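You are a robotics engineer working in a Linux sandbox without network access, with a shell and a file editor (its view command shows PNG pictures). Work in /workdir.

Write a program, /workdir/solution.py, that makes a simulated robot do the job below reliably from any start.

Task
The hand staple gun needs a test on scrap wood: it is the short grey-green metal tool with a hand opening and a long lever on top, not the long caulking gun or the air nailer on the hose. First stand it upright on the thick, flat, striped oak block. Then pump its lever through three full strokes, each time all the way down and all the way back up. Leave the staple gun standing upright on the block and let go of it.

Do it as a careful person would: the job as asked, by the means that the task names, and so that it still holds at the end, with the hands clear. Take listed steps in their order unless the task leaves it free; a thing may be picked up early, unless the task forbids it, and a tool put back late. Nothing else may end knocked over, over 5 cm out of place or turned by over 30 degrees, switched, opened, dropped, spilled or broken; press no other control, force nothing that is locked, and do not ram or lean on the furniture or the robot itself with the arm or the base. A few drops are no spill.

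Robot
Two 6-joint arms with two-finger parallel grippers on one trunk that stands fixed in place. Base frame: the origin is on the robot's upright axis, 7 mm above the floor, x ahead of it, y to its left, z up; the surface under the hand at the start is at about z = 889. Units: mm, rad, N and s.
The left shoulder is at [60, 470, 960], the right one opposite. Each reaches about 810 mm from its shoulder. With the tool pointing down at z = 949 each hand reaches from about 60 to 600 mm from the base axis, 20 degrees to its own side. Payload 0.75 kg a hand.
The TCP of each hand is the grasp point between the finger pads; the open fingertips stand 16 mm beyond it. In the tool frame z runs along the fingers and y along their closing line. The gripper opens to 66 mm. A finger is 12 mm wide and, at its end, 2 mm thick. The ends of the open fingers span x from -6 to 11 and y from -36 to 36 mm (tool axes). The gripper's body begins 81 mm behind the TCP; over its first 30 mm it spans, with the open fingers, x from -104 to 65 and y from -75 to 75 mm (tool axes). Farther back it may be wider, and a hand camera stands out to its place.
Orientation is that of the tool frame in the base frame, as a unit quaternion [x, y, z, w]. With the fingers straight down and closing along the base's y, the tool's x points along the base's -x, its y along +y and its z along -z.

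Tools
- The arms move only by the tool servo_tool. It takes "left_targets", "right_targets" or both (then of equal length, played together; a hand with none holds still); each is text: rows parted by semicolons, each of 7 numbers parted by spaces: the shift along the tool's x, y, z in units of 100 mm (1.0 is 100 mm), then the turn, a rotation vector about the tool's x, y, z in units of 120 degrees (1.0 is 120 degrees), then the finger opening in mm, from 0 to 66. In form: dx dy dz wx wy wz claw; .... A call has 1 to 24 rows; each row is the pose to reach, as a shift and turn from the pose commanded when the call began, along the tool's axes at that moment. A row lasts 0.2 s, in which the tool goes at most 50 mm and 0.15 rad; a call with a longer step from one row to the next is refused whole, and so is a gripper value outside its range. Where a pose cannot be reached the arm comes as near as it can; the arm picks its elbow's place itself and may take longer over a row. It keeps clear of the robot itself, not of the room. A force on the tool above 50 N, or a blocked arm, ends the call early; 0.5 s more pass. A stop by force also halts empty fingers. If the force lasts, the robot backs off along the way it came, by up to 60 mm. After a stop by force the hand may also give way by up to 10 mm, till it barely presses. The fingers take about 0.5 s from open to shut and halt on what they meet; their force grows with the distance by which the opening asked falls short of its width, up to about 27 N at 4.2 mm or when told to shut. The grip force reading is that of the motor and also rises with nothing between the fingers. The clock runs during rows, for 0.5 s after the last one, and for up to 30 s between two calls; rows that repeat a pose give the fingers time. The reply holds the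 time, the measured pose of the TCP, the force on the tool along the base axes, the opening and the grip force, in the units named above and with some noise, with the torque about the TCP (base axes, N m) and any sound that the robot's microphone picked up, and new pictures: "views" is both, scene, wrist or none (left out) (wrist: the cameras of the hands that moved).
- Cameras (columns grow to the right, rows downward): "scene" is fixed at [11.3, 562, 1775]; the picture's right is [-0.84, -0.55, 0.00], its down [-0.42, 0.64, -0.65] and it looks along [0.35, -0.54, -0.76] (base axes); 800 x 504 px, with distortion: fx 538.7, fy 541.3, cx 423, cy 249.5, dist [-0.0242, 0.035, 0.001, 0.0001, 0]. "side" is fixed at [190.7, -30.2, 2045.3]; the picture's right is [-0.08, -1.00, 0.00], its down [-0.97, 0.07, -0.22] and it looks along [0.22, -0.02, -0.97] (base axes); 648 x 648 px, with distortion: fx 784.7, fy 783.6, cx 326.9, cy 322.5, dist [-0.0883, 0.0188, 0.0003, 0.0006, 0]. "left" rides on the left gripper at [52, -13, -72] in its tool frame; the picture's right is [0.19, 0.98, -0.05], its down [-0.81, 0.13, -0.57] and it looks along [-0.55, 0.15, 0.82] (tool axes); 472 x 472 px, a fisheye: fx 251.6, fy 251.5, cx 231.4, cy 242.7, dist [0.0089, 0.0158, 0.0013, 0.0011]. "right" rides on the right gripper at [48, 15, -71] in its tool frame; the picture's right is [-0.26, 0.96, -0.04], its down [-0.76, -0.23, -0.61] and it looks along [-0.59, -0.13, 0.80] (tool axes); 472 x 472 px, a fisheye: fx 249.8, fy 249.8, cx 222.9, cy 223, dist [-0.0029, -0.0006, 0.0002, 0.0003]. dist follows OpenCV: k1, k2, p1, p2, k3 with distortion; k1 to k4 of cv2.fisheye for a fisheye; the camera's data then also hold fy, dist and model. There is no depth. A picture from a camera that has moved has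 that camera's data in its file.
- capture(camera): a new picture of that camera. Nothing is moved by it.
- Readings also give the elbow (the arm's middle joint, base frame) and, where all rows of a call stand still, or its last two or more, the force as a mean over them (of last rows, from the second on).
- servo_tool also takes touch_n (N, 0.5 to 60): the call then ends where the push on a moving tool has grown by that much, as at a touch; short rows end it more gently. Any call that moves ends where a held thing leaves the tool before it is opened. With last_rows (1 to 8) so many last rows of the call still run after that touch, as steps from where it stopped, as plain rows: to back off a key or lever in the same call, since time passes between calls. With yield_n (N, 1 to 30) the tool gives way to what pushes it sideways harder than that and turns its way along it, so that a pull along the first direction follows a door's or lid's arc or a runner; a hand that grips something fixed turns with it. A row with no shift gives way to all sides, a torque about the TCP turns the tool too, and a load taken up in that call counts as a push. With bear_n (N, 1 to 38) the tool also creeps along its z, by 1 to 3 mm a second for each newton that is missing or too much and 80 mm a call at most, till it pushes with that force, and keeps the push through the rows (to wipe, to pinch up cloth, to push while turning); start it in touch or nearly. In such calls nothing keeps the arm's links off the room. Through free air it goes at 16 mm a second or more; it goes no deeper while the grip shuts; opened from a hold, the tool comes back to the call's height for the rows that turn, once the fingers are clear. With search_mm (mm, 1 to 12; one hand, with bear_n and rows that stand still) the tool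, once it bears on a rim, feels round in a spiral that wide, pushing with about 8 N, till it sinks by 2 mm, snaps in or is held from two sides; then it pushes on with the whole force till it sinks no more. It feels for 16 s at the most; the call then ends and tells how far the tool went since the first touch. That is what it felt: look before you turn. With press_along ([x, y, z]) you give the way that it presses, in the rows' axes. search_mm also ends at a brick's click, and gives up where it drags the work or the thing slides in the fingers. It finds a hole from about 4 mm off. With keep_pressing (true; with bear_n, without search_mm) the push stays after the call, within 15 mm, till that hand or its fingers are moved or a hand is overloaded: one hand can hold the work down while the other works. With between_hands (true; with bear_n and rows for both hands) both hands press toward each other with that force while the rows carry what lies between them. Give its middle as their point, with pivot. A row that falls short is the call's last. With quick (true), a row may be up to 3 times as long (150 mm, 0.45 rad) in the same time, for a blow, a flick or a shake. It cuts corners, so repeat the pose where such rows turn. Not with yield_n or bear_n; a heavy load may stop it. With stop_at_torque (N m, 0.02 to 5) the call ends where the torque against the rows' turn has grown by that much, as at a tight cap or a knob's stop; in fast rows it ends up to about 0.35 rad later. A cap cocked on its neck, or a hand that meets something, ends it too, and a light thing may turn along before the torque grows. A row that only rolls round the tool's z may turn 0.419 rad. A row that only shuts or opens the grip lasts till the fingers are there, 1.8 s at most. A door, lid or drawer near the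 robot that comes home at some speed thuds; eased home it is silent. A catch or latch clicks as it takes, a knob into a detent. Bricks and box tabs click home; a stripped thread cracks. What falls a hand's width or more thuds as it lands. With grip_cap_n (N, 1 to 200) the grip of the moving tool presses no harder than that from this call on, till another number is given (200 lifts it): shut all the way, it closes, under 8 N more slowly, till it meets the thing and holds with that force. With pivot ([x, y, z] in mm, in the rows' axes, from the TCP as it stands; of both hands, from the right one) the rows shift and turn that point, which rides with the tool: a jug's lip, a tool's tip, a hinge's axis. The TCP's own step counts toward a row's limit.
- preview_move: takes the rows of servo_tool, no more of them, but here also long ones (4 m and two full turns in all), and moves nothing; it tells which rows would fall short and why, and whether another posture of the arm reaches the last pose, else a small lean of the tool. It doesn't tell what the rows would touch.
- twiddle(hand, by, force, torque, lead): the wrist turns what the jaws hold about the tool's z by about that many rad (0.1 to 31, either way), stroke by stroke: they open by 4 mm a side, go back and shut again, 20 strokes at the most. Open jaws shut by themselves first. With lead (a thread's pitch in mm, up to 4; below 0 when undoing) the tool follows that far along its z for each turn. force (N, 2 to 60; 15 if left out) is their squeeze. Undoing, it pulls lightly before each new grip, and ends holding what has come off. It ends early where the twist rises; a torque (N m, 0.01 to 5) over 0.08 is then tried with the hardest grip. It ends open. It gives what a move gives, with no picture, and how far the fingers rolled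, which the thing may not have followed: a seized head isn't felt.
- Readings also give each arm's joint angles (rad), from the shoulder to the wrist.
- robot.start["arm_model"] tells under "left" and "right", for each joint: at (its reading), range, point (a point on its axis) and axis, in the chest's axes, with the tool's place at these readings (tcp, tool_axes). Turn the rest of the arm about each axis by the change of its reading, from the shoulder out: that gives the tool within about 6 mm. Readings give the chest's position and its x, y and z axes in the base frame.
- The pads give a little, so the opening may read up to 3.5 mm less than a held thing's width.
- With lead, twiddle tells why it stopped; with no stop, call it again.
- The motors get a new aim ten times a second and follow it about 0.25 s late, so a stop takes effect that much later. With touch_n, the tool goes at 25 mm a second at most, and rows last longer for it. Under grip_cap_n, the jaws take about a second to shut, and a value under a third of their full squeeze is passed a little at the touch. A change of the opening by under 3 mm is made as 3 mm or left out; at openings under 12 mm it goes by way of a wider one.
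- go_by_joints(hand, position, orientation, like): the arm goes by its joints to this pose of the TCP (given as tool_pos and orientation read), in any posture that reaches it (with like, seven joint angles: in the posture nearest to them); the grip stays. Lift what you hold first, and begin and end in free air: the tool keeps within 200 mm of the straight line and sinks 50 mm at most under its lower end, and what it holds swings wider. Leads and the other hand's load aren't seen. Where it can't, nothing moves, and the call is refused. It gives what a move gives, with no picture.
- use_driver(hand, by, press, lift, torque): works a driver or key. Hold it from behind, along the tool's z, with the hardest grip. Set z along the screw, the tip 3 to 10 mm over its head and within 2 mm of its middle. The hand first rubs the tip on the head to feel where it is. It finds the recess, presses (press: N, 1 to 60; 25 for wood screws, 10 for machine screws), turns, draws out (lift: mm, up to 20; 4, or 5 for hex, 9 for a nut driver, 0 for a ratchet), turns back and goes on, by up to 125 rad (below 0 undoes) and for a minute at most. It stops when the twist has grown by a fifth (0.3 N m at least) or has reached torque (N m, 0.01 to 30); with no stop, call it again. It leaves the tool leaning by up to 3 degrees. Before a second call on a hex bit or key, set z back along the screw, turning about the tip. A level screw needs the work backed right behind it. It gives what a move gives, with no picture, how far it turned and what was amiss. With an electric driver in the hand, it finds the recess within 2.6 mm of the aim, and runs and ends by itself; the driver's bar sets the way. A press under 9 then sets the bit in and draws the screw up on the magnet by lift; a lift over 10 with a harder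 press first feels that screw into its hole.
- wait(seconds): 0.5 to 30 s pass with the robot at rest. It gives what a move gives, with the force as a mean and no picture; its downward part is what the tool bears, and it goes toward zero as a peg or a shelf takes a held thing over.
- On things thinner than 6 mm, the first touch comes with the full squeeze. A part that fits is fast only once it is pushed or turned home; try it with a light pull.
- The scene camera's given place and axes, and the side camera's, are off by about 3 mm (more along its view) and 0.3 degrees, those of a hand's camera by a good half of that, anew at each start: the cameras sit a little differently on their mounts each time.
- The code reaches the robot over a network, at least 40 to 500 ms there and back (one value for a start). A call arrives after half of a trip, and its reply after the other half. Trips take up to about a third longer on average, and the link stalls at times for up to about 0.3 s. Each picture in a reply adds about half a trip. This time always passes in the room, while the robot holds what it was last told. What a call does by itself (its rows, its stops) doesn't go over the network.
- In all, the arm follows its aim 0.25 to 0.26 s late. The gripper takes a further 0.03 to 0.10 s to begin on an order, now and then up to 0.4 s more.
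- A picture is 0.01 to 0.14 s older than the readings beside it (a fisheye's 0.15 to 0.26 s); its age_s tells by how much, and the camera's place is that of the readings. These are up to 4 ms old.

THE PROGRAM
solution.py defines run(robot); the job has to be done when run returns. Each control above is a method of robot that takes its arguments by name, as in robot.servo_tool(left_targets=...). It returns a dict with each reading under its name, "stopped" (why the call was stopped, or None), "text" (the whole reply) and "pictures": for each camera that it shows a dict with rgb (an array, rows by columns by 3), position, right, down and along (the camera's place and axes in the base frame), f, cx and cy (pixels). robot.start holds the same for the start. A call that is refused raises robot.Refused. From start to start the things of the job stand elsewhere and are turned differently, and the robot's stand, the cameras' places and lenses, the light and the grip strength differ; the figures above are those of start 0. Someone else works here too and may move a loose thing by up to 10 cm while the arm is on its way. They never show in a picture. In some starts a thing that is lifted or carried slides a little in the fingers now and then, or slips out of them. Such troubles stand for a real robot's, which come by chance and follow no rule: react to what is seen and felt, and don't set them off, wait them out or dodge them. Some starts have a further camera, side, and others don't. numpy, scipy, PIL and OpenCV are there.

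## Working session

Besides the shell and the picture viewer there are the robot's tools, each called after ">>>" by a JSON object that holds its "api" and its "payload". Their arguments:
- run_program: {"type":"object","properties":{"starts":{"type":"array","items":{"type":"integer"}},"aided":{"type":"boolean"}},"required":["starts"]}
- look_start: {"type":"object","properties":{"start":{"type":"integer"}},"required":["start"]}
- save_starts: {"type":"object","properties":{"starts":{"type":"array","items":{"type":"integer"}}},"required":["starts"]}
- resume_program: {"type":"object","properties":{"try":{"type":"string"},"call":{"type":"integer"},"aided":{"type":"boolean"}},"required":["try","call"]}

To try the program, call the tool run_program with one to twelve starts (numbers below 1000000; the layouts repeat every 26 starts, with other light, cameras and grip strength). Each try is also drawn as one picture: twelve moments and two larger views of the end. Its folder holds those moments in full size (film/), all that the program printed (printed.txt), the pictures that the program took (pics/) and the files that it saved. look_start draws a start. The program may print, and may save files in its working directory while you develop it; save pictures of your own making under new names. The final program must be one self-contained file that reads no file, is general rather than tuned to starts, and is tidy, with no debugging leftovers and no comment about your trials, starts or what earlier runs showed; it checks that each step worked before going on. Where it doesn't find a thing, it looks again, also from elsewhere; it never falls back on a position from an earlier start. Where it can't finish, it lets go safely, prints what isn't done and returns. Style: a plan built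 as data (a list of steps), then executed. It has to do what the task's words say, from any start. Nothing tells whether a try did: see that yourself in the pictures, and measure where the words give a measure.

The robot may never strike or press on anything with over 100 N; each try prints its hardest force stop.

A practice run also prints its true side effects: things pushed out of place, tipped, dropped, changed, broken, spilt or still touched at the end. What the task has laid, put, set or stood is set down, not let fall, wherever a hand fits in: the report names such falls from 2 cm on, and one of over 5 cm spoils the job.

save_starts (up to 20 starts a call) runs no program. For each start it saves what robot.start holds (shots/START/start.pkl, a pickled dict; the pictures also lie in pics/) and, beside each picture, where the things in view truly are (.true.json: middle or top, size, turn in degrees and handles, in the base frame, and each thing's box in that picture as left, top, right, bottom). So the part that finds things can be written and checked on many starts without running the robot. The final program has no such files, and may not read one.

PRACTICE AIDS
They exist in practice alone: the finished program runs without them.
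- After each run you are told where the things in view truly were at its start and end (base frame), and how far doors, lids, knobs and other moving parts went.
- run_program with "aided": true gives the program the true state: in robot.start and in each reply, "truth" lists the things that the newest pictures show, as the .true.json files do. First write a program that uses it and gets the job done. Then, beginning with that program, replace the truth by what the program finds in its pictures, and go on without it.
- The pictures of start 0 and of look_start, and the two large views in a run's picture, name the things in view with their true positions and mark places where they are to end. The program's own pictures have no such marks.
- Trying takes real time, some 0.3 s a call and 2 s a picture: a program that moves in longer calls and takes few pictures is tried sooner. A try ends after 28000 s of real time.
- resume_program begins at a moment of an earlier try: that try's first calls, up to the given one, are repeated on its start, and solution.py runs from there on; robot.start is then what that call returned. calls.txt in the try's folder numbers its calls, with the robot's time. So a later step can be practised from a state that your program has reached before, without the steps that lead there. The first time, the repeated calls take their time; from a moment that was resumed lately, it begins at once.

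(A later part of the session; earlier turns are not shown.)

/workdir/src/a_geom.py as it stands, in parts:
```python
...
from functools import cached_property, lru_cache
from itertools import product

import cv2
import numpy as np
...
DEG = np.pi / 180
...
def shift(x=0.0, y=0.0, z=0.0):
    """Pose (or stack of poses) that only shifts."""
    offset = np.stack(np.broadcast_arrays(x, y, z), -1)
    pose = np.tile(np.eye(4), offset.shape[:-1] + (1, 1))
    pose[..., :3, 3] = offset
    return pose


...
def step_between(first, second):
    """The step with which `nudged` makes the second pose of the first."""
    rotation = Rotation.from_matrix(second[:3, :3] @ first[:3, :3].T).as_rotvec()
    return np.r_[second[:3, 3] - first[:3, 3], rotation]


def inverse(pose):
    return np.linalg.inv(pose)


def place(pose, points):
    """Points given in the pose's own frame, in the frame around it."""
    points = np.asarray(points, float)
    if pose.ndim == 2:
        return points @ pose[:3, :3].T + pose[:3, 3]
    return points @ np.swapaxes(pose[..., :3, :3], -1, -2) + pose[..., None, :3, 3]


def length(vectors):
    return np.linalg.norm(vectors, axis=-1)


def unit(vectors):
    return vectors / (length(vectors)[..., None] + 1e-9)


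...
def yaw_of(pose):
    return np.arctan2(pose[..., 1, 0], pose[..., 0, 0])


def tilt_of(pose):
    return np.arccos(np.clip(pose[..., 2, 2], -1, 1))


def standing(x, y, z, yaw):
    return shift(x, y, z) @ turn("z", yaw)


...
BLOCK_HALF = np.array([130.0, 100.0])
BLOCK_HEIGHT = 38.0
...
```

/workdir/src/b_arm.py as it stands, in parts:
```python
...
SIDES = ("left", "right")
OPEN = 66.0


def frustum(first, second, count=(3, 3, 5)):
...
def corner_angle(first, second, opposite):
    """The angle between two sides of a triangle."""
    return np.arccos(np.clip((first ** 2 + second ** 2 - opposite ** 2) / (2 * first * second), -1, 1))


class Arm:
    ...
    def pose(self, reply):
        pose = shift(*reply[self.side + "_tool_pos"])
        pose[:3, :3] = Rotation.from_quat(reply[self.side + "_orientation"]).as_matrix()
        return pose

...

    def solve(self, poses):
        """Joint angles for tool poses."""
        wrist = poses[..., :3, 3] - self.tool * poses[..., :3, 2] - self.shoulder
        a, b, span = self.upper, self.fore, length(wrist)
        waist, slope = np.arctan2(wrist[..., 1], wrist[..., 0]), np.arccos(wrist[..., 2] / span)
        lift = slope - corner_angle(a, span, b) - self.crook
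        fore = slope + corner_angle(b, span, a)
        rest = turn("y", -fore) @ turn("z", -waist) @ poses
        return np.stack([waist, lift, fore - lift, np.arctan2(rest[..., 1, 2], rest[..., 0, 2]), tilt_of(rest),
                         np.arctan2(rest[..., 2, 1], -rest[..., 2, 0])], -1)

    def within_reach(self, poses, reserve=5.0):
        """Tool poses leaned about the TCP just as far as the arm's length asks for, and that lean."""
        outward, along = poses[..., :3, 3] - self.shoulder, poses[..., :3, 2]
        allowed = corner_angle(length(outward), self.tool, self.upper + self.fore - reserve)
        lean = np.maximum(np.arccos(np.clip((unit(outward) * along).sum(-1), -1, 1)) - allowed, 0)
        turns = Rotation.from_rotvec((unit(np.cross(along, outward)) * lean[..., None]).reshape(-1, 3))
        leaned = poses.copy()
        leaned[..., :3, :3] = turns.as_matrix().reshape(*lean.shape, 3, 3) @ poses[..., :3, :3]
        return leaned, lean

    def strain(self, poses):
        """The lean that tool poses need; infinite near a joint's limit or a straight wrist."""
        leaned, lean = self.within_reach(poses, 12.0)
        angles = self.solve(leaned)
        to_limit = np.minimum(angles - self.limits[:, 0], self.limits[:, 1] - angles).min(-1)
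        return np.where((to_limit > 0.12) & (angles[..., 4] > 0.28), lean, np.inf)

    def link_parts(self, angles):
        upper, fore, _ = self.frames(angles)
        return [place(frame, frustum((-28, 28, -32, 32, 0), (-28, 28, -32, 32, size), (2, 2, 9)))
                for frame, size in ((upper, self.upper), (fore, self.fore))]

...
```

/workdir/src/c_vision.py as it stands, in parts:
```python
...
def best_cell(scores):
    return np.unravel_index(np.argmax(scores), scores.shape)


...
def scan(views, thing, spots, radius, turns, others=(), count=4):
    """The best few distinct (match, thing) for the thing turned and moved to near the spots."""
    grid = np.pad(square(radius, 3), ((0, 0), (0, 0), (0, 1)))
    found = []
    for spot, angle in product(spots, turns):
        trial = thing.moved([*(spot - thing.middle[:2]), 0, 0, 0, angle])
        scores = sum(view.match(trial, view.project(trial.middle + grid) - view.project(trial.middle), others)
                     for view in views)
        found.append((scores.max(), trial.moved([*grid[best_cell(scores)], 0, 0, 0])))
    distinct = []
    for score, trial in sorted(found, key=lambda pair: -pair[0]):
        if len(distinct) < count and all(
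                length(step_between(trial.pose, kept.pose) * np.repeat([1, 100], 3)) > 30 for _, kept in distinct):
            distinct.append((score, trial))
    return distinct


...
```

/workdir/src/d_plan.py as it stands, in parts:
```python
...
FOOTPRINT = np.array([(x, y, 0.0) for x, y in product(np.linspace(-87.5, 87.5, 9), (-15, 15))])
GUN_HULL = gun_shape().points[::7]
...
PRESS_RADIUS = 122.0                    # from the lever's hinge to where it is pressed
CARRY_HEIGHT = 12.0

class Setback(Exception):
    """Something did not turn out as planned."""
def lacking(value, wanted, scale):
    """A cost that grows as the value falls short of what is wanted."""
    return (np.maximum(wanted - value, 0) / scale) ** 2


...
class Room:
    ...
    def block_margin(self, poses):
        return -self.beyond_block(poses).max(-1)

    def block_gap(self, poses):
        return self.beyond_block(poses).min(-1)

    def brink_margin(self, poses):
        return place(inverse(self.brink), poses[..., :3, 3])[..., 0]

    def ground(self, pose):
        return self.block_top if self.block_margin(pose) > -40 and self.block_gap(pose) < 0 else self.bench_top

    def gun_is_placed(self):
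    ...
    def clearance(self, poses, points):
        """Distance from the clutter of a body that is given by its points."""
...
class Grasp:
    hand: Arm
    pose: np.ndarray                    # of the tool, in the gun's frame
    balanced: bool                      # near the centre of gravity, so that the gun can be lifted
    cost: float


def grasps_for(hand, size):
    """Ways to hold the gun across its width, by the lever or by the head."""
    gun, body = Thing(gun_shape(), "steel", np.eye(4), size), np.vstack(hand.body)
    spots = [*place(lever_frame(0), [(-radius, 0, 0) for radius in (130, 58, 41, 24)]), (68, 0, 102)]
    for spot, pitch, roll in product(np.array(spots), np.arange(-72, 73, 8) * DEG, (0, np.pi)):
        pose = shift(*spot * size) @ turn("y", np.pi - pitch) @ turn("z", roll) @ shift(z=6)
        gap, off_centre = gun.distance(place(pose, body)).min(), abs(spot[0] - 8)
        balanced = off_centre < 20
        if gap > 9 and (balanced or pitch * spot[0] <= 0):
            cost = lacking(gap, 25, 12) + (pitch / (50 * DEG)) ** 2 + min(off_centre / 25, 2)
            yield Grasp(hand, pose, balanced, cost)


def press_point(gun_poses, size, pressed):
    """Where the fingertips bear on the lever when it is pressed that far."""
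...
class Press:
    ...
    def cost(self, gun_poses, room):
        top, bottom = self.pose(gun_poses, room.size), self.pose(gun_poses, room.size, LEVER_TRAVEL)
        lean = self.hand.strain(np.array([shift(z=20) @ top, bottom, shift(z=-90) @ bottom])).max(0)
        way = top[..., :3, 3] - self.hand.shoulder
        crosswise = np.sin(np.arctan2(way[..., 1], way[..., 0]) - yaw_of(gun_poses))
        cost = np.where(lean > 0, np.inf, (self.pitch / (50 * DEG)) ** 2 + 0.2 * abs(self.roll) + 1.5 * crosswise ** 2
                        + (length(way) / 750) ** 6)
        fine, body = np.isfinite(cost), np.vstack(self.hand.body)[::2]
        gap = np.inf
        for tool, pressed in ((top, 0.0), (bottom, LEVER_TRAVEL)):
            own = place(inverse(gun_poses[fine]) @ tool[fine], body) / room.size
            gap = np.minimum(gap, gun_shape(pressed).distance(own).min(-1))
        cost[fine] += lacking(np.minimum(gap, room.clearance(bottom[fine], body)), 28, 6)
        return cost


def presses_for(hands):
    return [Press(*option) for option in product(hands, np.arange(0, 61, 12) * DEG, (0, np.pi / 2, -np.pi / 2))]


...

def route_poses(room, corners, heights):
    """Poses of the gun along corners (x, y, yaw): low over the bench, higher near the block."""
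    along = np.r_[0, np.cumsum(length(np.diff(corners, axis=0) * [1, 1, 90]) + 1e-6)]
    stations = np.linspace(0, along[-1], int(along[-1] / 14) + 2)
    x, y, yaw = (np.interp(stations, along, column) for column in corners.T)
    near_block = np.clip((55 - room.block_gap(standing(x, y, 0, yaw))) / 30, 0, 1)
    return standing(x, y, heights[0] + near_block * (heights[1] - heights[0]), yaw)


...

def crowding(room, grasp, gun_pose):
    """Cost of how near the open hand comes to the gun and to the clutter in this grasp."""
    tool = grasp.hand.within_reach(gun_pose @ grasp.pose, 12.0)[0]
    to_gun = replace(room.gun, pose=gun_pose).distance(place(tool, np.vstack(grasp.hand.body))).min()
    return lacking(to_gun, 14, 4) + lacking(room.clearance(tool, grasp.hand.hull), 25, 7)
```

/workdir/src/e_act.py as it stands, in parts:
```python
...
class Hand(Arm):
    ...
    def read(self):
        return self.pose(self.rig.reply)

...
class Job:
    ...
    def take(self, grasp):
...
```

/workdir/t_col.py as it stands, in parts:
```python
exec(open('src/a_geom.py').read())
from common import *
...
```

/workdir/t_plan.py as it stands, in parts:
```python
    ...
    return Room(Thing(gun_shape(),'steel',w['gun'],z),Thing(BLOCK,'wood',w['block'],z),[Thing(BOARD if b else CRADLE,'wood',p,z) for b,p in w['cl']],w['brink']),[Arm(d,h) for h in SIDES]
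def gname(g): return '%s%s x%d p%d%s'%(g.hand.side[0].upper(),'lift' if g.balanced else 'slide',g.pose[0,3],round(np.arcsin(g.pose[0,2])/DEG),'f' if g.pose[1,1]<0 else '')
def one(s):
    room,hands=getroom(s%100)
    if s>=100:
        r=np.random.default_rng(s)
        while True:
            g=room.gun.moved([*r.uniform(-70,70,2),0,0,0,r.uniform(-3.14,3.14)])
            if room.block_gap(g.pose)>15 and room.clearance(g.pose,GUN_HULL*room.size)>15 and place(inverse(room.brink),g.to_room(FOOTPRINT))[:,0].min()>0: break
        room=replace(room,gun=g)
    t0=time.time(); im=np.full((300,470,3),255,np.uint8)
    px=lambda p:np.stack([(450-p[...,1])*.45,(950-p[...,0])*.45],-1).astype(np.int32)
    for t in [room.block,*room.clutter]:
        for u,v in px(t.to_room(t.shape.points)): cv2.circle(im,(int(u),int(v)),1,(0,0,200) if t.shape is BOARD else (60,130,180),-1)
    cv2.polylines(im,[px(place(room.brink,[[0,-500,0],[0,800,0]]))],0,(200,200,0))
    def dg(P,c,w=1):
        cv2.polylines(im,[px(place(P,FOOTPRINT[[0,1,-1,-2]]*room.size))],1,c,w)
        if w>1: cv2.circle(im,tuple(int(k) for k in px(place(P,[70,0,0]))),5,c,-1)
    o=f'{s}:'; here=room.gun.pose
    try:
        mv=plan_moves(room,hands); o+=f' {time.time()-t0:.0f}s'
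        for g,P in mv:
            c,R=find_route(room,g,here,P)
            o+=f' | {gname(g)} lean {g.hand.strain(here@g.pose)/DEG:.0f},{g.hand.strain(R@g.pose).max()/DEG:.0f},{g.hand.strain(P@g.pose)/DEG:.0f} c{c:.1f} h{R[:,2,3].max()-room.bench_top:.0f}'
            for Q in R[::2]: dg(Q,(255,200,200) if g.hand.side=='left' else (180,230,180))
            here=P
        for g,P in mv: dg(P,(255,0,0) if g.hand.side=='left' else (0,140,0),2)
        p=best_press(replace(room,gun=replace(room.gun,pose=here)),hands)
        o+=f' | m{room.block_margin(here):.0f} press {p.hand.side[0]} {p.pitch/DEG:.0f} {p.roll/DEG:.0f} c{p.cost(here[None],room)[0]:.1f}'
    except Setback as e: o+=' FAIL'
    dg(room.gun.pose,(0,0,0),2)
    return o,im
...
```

View /workdir/v/a.png

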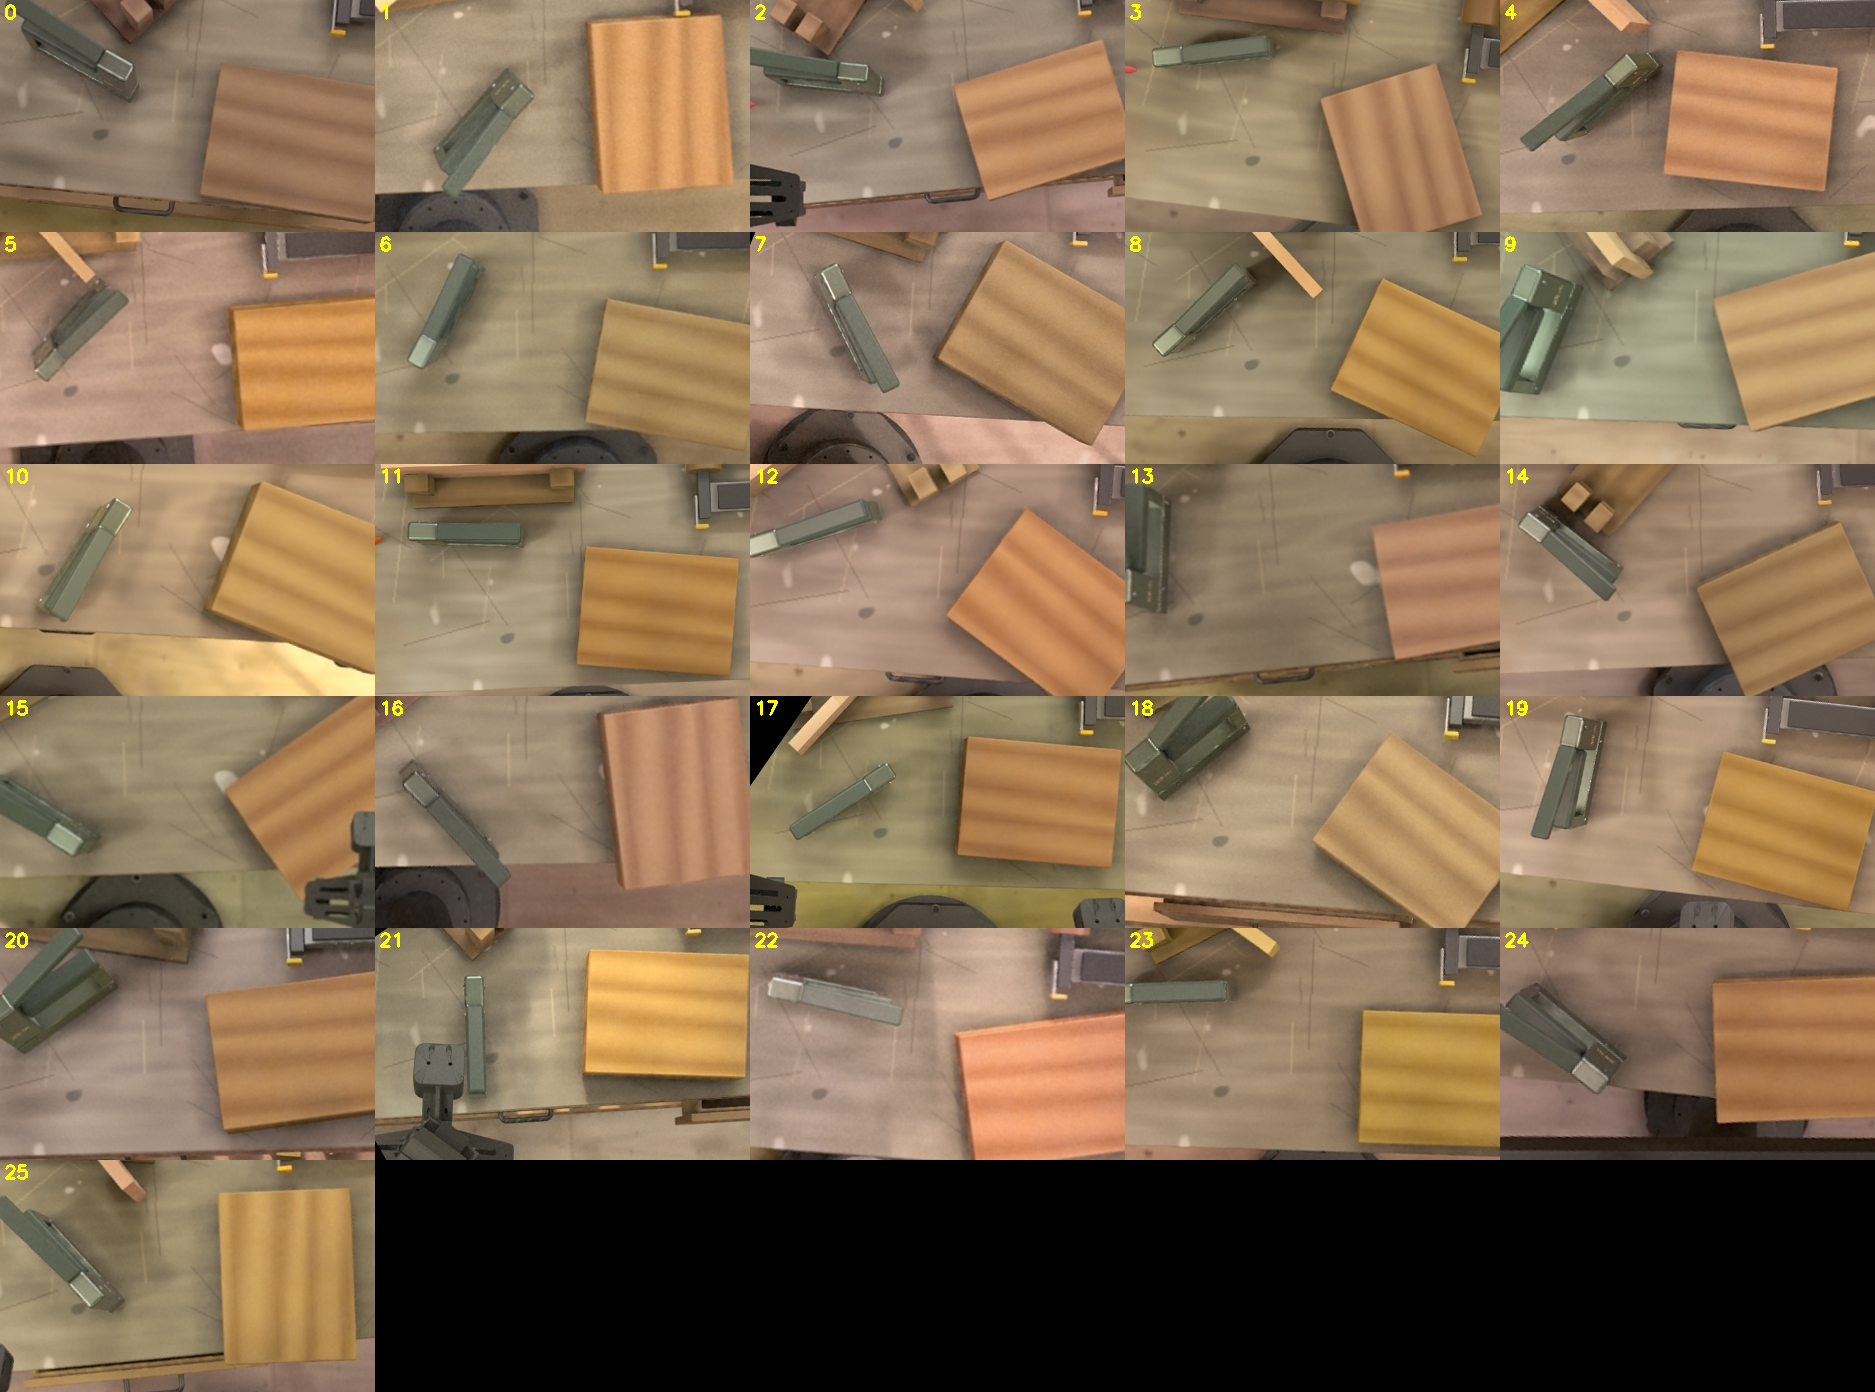

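```bash
cd /workdir && mkdir -p old && cp -r src old/src_v1 && python - <<'E'
s=open('src/b_arm.py').read()
s=s.replace('OPEN = 66.0\n','OPEN = 66.0\nRESERVE = 12.0                          # by which the wrist stays short of the arm\'s full stretch\n')
s=s.replace("def within_reach(self, poses, reserve=5.0):","def within_reach(self, poses, reserve=RESERVE):")
s=s.replace("leaned, lean = self.within_reach(poses, 12.0)","leaned, lean = self.within_reach(poses)")
s=s.replace('''    def solve(self, poses):
        """Joint angles for tool poses."""
        wrist = poses[..., :3, 3] - self.tool * poses[..., :3, 2] - self.shoulder
''','''    def to_wrist(self, poses):
        return poses[..., :3, 3] - self.tool * poses[..., :3, 2] - self.shoulder

    def solve(self, poses):
        """Joint angles for tool poses."""
        wrist = self.to_wrist(poses)
''')
s=s.replace('''    def link_parts(self''','''    def with_shoulder_at(self, poses, lift):
        """Tool poses shifted outward or inward until the shoulder has that angle."""
        wrist = self.to_wrist(poses)
        level, rise = wrist * [1, 1, 0], wrist[..., 2] - self.upper * np.cos(lift + self.crook)
        reach = self.upper * np.sin(lift + self.crook) + np.sqrt(np.maximum(self.fore ** 2 - rise ** 2, 0))
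        return shift(*(unit(level) * reach[..., None] - level).T) @ poses

    def leverage(self, poses):
        """The elbow's distance from the line from shoulder to TCP.

        Where it is short, the joints' friction reads as a large force and may stop the arm."""
        span = np.minimum(length(self.to_wrist(poses)), self.upper + self.fore - RESERVE)
        reach, along = poses[..., :3, 3] - self.shoulder, poses[..., :3, 2]
        dip = np.arcsin(unit(reach - self.tool * along)[..., 2]) - np.arcsin(unit(reach)[..., 2])
        return self.upper * np.sin(corner_angle(self.upper, span, self.fore) + dip)

    def link_parts(self''')
open('src/b_arm.py','w').write(s)

s=open('src/a_geom.py').read()
s=s.replace('''def inverse(pose):''','''def apart(first, second):
    """How far poses are apart, with a turn counting as the way of a point 90 mm off its axis."""
    return np.sqrt((((first - second) * [64, 64, 64, 1]) ** 2).sum((-1, -2)))


def inverse(pose):''')
open('src/a_geom.py','w').write(s)
s=open('src/c_vision.py').read()
s=s.replace('''all(
                length(step_between(trial.pose, kept.pose) * np.repeat([1, 100], 3)) > 30 for _, kept in distinct):''','''all(apart(trial.pose, kept.pose) > 28 for _, kept in distinct):''')
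open('src/c_vision.py','w').write(s)

s=open('src/d_plan.py').read()
s=s.replace("CARRY_HEIGHT = 12.0","CARRY_HEIGHT = 16.0                     # above the block")
s=s.replace('''    def ground(self, pose):
        return self.block_top if self.block_margin(pose) > -40 and self.block_gap(pose) < 0 else self.bench_top
''','''    def off_block_edge(self, poses):
        return np.maximum(self.block_margin(poses), self.block_gap(poses))

    def along_brink(self, poses):
        return place(inverse(self.brink) @ poses, FOOTPRINT * self.size)[..., 1]

    def straying(self, poses):
        """How far the gun is outside the stretch of bench between its present place and the block."""
        known, along = self.along_brink(np.array([self.gun.pose, self.block.pose])), self.along_brink(poses)
        return np.maximum(along.max(-1) - known.max(), known.min() - along.min(-1)) * (self.block_gap(poses) > 0)

    def ground(self, pose):
        middle = place(inverse(self.block.pose), pose[:3, 3])[:2]
        return self.block_top if (np.abs(middle) < BLOCK_HALF * self.size).all() else self.bench_top
''')
s=s.replace('''    cost: float


def grasps_for''','''    cost: float

    def tools(self, gun_poses):
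        return self.hand.within_reach(gun_poses @ self.pose)[0]

    def taken_at(self, gun_pose):
        """The grasp with the lean that the arm's length asks for there."""
        return replace(self, pose=inverse(gun_pose) @ self.tools(gun_pose))

    def effort(self, gun_poses, most_lean):
        """Cost of holding the gun in these poses."""
        tools = shift(z=8) @ gun_poses @ self.pose
        lean = self.hand.strain(tools) / most_lean
        return np.where(lean < 1, 3 * lean + 6 * lean ** 2, np.inf) + lacking(self.hand.leverage(tools), 180, 20)


def grasps_for''')
s=s.replace("min(off_centre / 25, 2)","min(off_centre / 12, 2.5)")
s=s.replace("+ (length(way) / 750) ** 6)","+ lacking(self.hand.leverage(bottom), 260, 50))")
a=s.index('def route_poses'); b=s.index('def crowding')
s=s[:a]+'''def ends_of(start, goal):
    """Two standing poses as rows of x, y, z and yaw."""
    ends = np.array([np.r_[pose[:3, 3], yaw_of(pose)] for pose in (start, goal)])
    ends[:, 3] = np.unwrap(ends[:, 3])
    return ends


def path_through(corners):
    """Standing poses at short intervals through corners, which are rows of x, y, z and yaw."""
    legs = [np.linspace(first, last, int(length((last - first) * [1, 1, 1, 90]) / 12) + 2)[1:]
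            for first, last in zip(corners, corners[1:])]
    return standing(*np.vstack([corners[0], *legs]).T)


def route_cost(room, grasp, tools):
    """Cost of moving the held gun along these poses of the tool."""
    hand, poses = grasp.hand, tools @ inverse(grasp.pose)
    if hand.strain(tools).max() > 2 * DEG or np.abs(np.diff(hand.solve(tools), axis=0)).max() > 0.7:
        return np.inf

    def nearness(distances, wanted, scale):
        return lacking(distances, np.minimum(distances[0] + 4 * np.arange(len(poses)), wanted), scale)

    low = poses[:, 2, 3] < room.block_top + CARRY_HEIGHT / 2
    worries = (nearness(room.clearance(poses, GUN_HULL * room.size), 35, 7),
               nearness(room.clearance(tools, hand.hull), 30, 7),
               nearness(room.off_block_edge(poses), 16, 4) * low,
               nearness(room.brink_margin(poses), 60, 12),
               lacking(-room.straying(poses), -15, 20),
               (tilt_of(poses) / (7 * DEG)) ** 2)
    return 0.03 * len(poses) + sum(worry.max() + 0.05 * worry.sum() for worry in worries)


def slide_route(room, grasp, start, goal):
    """The cheapest way found to slide the gun from one standing pose to another: cost and tool poses."""
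    def judged(corners):
        tools = grasp.tools(path_through(corners))
        return route_cost(room, grasp, tools), tools, corners

    first, last = ends_of(start, goal)
    long_way = last - [0, 0, 0, 2 * np.pi * np.sign(last[3] - first[3])]
    best = min((judged(np.linspace(first, end, 4)) for end in (last, long_way)), key=itemgetter(0))
    chance = np.random.default_rng(0)
    for spread in np.geomspace(50, 10, 100):
        if not 0.03 * len(best[1]) + 0.2 < best[0] < np.inf:
            break
        detour = np.pad(chance.normal(size=(2, 4)) * spread * [1, 1, 0, 1 / 120], ((1, 1), (0, 0)))
        best = min(best, judged(best[2] + detour), key=itemgetter(0))
    return best[:2]


def lift_route(room, grasp, start, goal):
    """The way up, across and down from one standing pose to another: cost and tool poses.

    So far out, the shoulder is too weak to raise the gun.  It may only yield; the elbow lifts."""
    corners = ends_of(start, goal)[[0, 0, 1, 1]]
    corners[1:3, 2] = room.block_top + CARRY_HEIGHT
    tools = grasp.tools(path_through(corners))
    shoulder = grasp.hand.solve(tools)[:, 1]
    shoulder = np.minimum(np.maximum.accumulate(shoulder), max(shoulder[0], shoulder[-1]))
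    tools = grasp.hand.with_shoulder_at(tools, shoulder)
    return route_cost(room, grasp, tools), tools


def resting_places(room):
    """The gun's present pose and others in which it may stand, on block or bench; their costs."""
    yaws = np.arange(0, 360, 12) * DEG
    x, y, yaw = np.meshgrid(np.arange(-108, 109, 12), np.arange(-84, 85, 12), yaws)
    on_block = (room.block.pose @ standing(x, y, BLOCK_HEIGHT * room.size, yaw)).reshape(-1, 4, 4)
    ends = np.array([room.gun.middle, room.block.middle])
    low, high = ends.min(0), ends.max(0)
    x, y, yaw = np.meshgrid(np.arange(low[0] - 160, high[0] + 40, 20), np.arange(low[1] - 50, high[1] + 50, 20), yaws)
    on_bench = standing(x, y, room.bench_top, yaw).reshape(-1, 4, 4)
    poses = np.concatenate([on_block[room.block_margin(on_block) > 9], on_bench[room.block_gap(on_bench) > 20]])
    gap, brink, stray = room.clearance(poses, GUN_HULL * room.size), room.brink_margin(poses), room.straying(poses)
    costs = (lacking(room.off_block_edge(poses), 40, 15) + lacking(gap, 50, 15) + lacking(brink, 85, 20)
             + lacking(-stray, -15, 20))
    keep = (gap > 15) & (brink > 42) & (stray < 50)
    return np.concatenate([room.gun.pose[None], poses[keep]]), np.r_[np.inf, costs[keep]]


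class Planner:
    """Finds the moves that bring the gun onto the block, to where its lever can be pressed.

    A move is a grasp and the stops that the gun makes in it.  Often no one grasp reaches both
    the gun and the block.  Places are given by their numbers; the gun now stands at number 0."""

    def __init__(self, room, hands):
        self.room = room
        self.places, self.rest = resting_places(room)
        self.on_block = on_block = self.places[:, 2, 3] > room.bench_top + 20
        self.grasps = [grasp for hand in hands for grasp in grasps_for(hand, room.size)]
        self.take = np.array([5 + grasp.cost + 2 * grasp.effort(self.places, 32 * DEG) for grasp in self.grasps])
        self.put = np.array([grasp.effort(self.places, 7 * DEG) for grasp in self.grasps]) + self.rest
        self.lift = np.array([[1 if grasp.balanced else np.inf] for grasp in self.grasps])
        self.final = np.full(len(self.places), np.inf)
        self.final[on_block] = np.min([press.cost(self.places[on_block], room) for press in presses_for(hands)], 0)
        self.final[0] = np.inf
        self.to_go = self.final
        for _ in range(4):
            to_block, to_bench = (np.min(self.put + self.to_go, 1, where=where, initial=np.inf, keepdims=True)
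                                  for where in (on_block, ~on_block))
            onward = np.where(on_block, to_block, np.minimum(to_bench, to_block + self.lift))
            self.to_go = np.minimum(self.final, (self.take + onward).min(0))

    def moves(self):
        moves, here = [], 0
        while self.final[here] > self.to_go[here] or not moves:
            grasp, stops = self.next_move(here)
            if grasp is None or len(moves) > 4:
                raise Setback("no way was found to bring the staple gun onto the block")
            moves.append((grasp, self.places[stops]))
            here = stops[-1]
        return moves

    def next_move(self, here):
        """Try out the most promising moves from here; return the best one."""
        places, on_block = self.places, self.on_block
        climb = np.where(on_block == on_block[here], 0, np.where(on_block, self.lift, np.inf))
        costs = self.take[:, here, None] + self.put + self.to_go + climb + 0.002 * apart(places, places[here])
        for number in np.flatnonzero(np.isfinite(self.take[:, here])):
            costs[number] += crowding(self.room, self.grasps[number], places[here])
        best = np.inf, None, None
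        for tries in range(60):
            number, there = best_cell(-costs)
            if costs[number, there] + 0.5 + 0.15 * tries >= best[0]:
                break
            grasp = self.grasps[number].taken_at(places[here])
            extra, stops = self.way(grasp, here, there)
            best = min(best, (costs[number, there] + extra, grasp, stops), key=itemgetter(0))
            alike = apart(places, places[there]) < 60
            costs[:, alike] += 0.3
            costs[number, alike] = np.inf
        return best[1:]

    def way(self, grasp, here, there):
        """Cost and stops of the way between two places: slides, and one lift if it leads onto the block."""
        cost, stops = 0, [here, there]
        if self.on_block[there] != self.on_block[here]:
            cost, take_off, landing = self.best_lift(grasp, here, there)
            stops = [here, take_off, landing, there]
        for first, last in np.reshape(stops, (-1, 2)):
            if first != last and np.isfinite(cost):
                cost += slide_route(self.room, grasp, self.places[first], self.places[last])[0]
        return cost, stops

    def best_lift(self, grasp, here, there):
        places, chance = self.places, np.random.default_rng(0)
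        pause = 0.5 + self.rest / 2 + grasp.effort(places, 7 * DEG) / 2
        pause[[here, there]] = 0
        starts, ends = (np.r_[own, chance.permutation(np.flatnonzero(where & np.isfinite(pause)))[:400]]
                        for own, where in ((here, ~self.on_block), (there, self.on_block)))
        before, after = (grasp.hand.solve(grasp.tools(places[numbers]))[:, 1] for numbers in (starts, ends))
        pauses = pause[starts, None] + pause[ends] + 0.006 * apart(places[starts, None], places[ends])
        slides = 0.003 * (apart(places[here], places[starts, None]) + apart(places[ends], places[there]))
        costs = np.where(after > before[:, None] + 0.7 * DEG, pauses + slides, np.inf)
        best = np.inf, here, there
        for _ in range(10):
            i, j = best_cell(-costs)
            if not np.isfinite(costs[i, j]):
                break
            cost = pauses[i, j] + lift_route(self.room, grasp, places[starts[i]], places[ends[j]])[0]
            best = min(best, (cost + slides[i, j], starts[i], ends[j]))
            costs[apart(places[starts], places[starts[i]]) < 35] = np.inf
        return best


'''+s[b:]
s=s.replace("tool = grasp.hand.within_reach(gun_pose @ grasp.pose, 12.0)[0]","tool = grasp.tools(gun_pose)")
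open('src/d_plan.py','w').write(s)
s=open('src/a_geom.py').read()
s=s.replace("from itertools import product\n","from itertools import product\nfrom operator import itemgetter\n")
open('src/a_geom.py','w').write(s)

t=open('t_plan.py').read()
a=t.index("        mv=plan_moves"); b=t.index("        p=best_press")
t=t[:a]+'''        mv=Planner(room,hands).moves(); o+=f' {time.time()-t0:.0f}s'
        for g,S in mv:
            o+=f' | {gname(g)} l{np.arcsin(g.pose[2,1])/DEG:.0f} d{g.hand.leverage(S[0]@g.pose):.0f}'
            for A,B in zip(S,S[1:]):
                if apart(A,B)<1: continue
                hop=B[2,3]>A[2,3]+20; c,R=(lift_route if hop else slide_route)(room,g,A,B); R=R@inverse(g.pose)
                o+=f' {"H" if hop else "s"}{apart(A,B):.0f}/c{c:.1f}/t{tilt_of(R).max()/DEG:.0f}'
                for Q in R[::2]: dg(Q,(160,160,255) if hop else (255,200,200) if g.hand.side=='left' else (180,230,180))
            here=S[-1]
        for g,S in mv: dg(S[-1],(255,0,0) if g.hand.side=='left' else (0,140,0),2)
'''+t[b:]
t=t.replace("'lift' if g.balanced else 'slide'","''")
open('t_plan.py','w').write(t)
E
time python t_plan.py 2>&1 | tail -40
```

```text
0: 7s | R x66 p-48 l0 d178 s125/c0.4/t0 | R x22 p-24f l-0 d180 s121/c0.4/t0 H236/c0.8/t0 s52/c0.2/t0 | m44 press r 0 0 c0.9
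1: 7s | L x-75 p32 l-0 d252 s107/c0.4/t0 | R x4 p-40f l-0 d176 s122/c0.4/t0 H202/c0.8/t0 s22/c0.1/t0 | m45 press r 48 0 c1.8
2: 3s | L x4 p-32f l-0 d227 s219/c1.2/t0 H229/c0.8/t0 | m35 press r 12 0 c0.7
3: 3s | L x60 p-32f l-0 d167 s263/c0.8/t0 | R x2 p-48 l0 d178 H200/c0.8/t0 s83/c0.3/t0 | m40 press r 36 0 c1.2
4: 4s | L x-71 p16 l0 d202 s147/c0.5/t0 | R x-4 p40f l0 d176 s49/c0.2/t0 H238/c0.8/t0 | m24 press r 24 0 c1.7
5: 3s | L x7 p0f l-0 d215 s190/c0.6/t0 | R x5 p-16 l0 d185 s88/c0.3/t0 H229/c0.9/t0 | m34 press r 0 0 c0.3
6: 5s | L x6 p-8f l-0 d195 s191/c0.6/t0 | R x18 p-48f l-0 d196 H268/c0.9/t0 s107/c0.4/t0 | m43 press r 36 0 c0.9
7: FAIL
8: 5s | L x5 p-16f l-0 d206 s185/c0.6/t0 | R x18 p-40f l-0 d180 s44/c0.2/t0 H224/c1.0/t0 s112/c0.4/t0 | m42 press r 36 0 c0.7
9: FAIL
10: 3s | L x9 p16 l0 d205 s116/c0.5/t0 | R x21 p-48 l0 d180 s63/c0.2/t0 H274/c0.9/t0 s113/c0.4/t0 | m42 press r 24 0 c0.5
11: 2s | L x60 p-18 l-6 d152 s38/c0.2/t0 | L x2 p-56 l0 d196 H294/c1.0/t0 | m33 press r 36 0 c2.4
12: 3s | L x4 p-32f l-0 d189 s248/c0.8/t0 | R x19 p-56f l-0 d180 s45/c0.2/t0 H218/c0.8/t0 s65/c0.2/t0 | m43 press r 48 0 c1.3
13: 3s | L x19 p-56f l-0 d300 s293/c0.8/t0 H240/c0.8/t0 | m43 press r 36 0 c2.2
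14: 3s | L x4 p-24 l0 d178 s217/c1.0/t0 H178/c0.7/t0 | m28 press r 24 0 c1.7
15: 3s | R x5 p-32f l-0 d197 s237/c0.7/t0 H240/c0.8/t0 s46/c0.2/t0 | m39 press r 24 0 c0.5
16: 2s | R x-77 p32 l-0 d182 s200/c0.6/t0 | R x-7 p16f l0 d189 s28/c0.1/t0 H118/c0.7/t0 | m41 press r 24 0 c0.3
17: 2s | L x-3 p40f l0 d285 H292/c1.0/t0 | m34 press l 36 0 c0.8
18: 7s | L x4 p-32f l-0 d203 s200/c0.6/t0 | R x20 p-40f l-0 d177 s58/c0.2/t0 H238/c0.8/t0 s109/c0.4/t0 | m44 press r 24 0 c0.5
19: 3s | L x-5 p24f l0 d198 s152/c0.5/t0 | R x9 p16f l0 d196 s28/c0.1/t0 H249/c0.9/t0 s75/c0.3/t0 | m42 press r 12 0 c0.2
20: 2s | L x19 p-72 l0 d260 s132/c0.4/t0 H261/c0.9/t0 | m20 press r 36 0 c1.9
21: 2s | L x7 p0 l0 d233 s100/c0.3/t0 | L x2 p-48 l0 d196 H248/c0.9/t0 | m27 press r 36 0 c1.9
22: 5s | L x68 p-27f l23 d137 s265/c2.8/t10 | R x4 p-40 l0 d174 s34/c0.1/t0 H268/c0.9/t0 | m32 press r 12 0 c1.5
23: 4s | L x66 p-26f l7 d147 s317/c0.9/t1 | R x4 p-40 l0 d178 s19/c0.1/t0 H233/c0.8/t0 | m37 press r 24 0 c1.8
24: 3s | L x8 p0 l-0 d246 s118/c0.4/t0 | R x3 p-48 l0 d204 H269/c0.9/t0 s38/c0.2/t0 | m39 press r 12 0 c1.6
25: 3s | L x7 p-8 l0 d180 s86/c0.3/t0 | R x3 p-48 l0 d177 s115/c0.4/t0 H187/c0.7/t0 s85/c0.3/t0 | m39 press r 36 0 c0.9
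real	0m48.805s
user	1m35.349s
sys	0m0.708s
```

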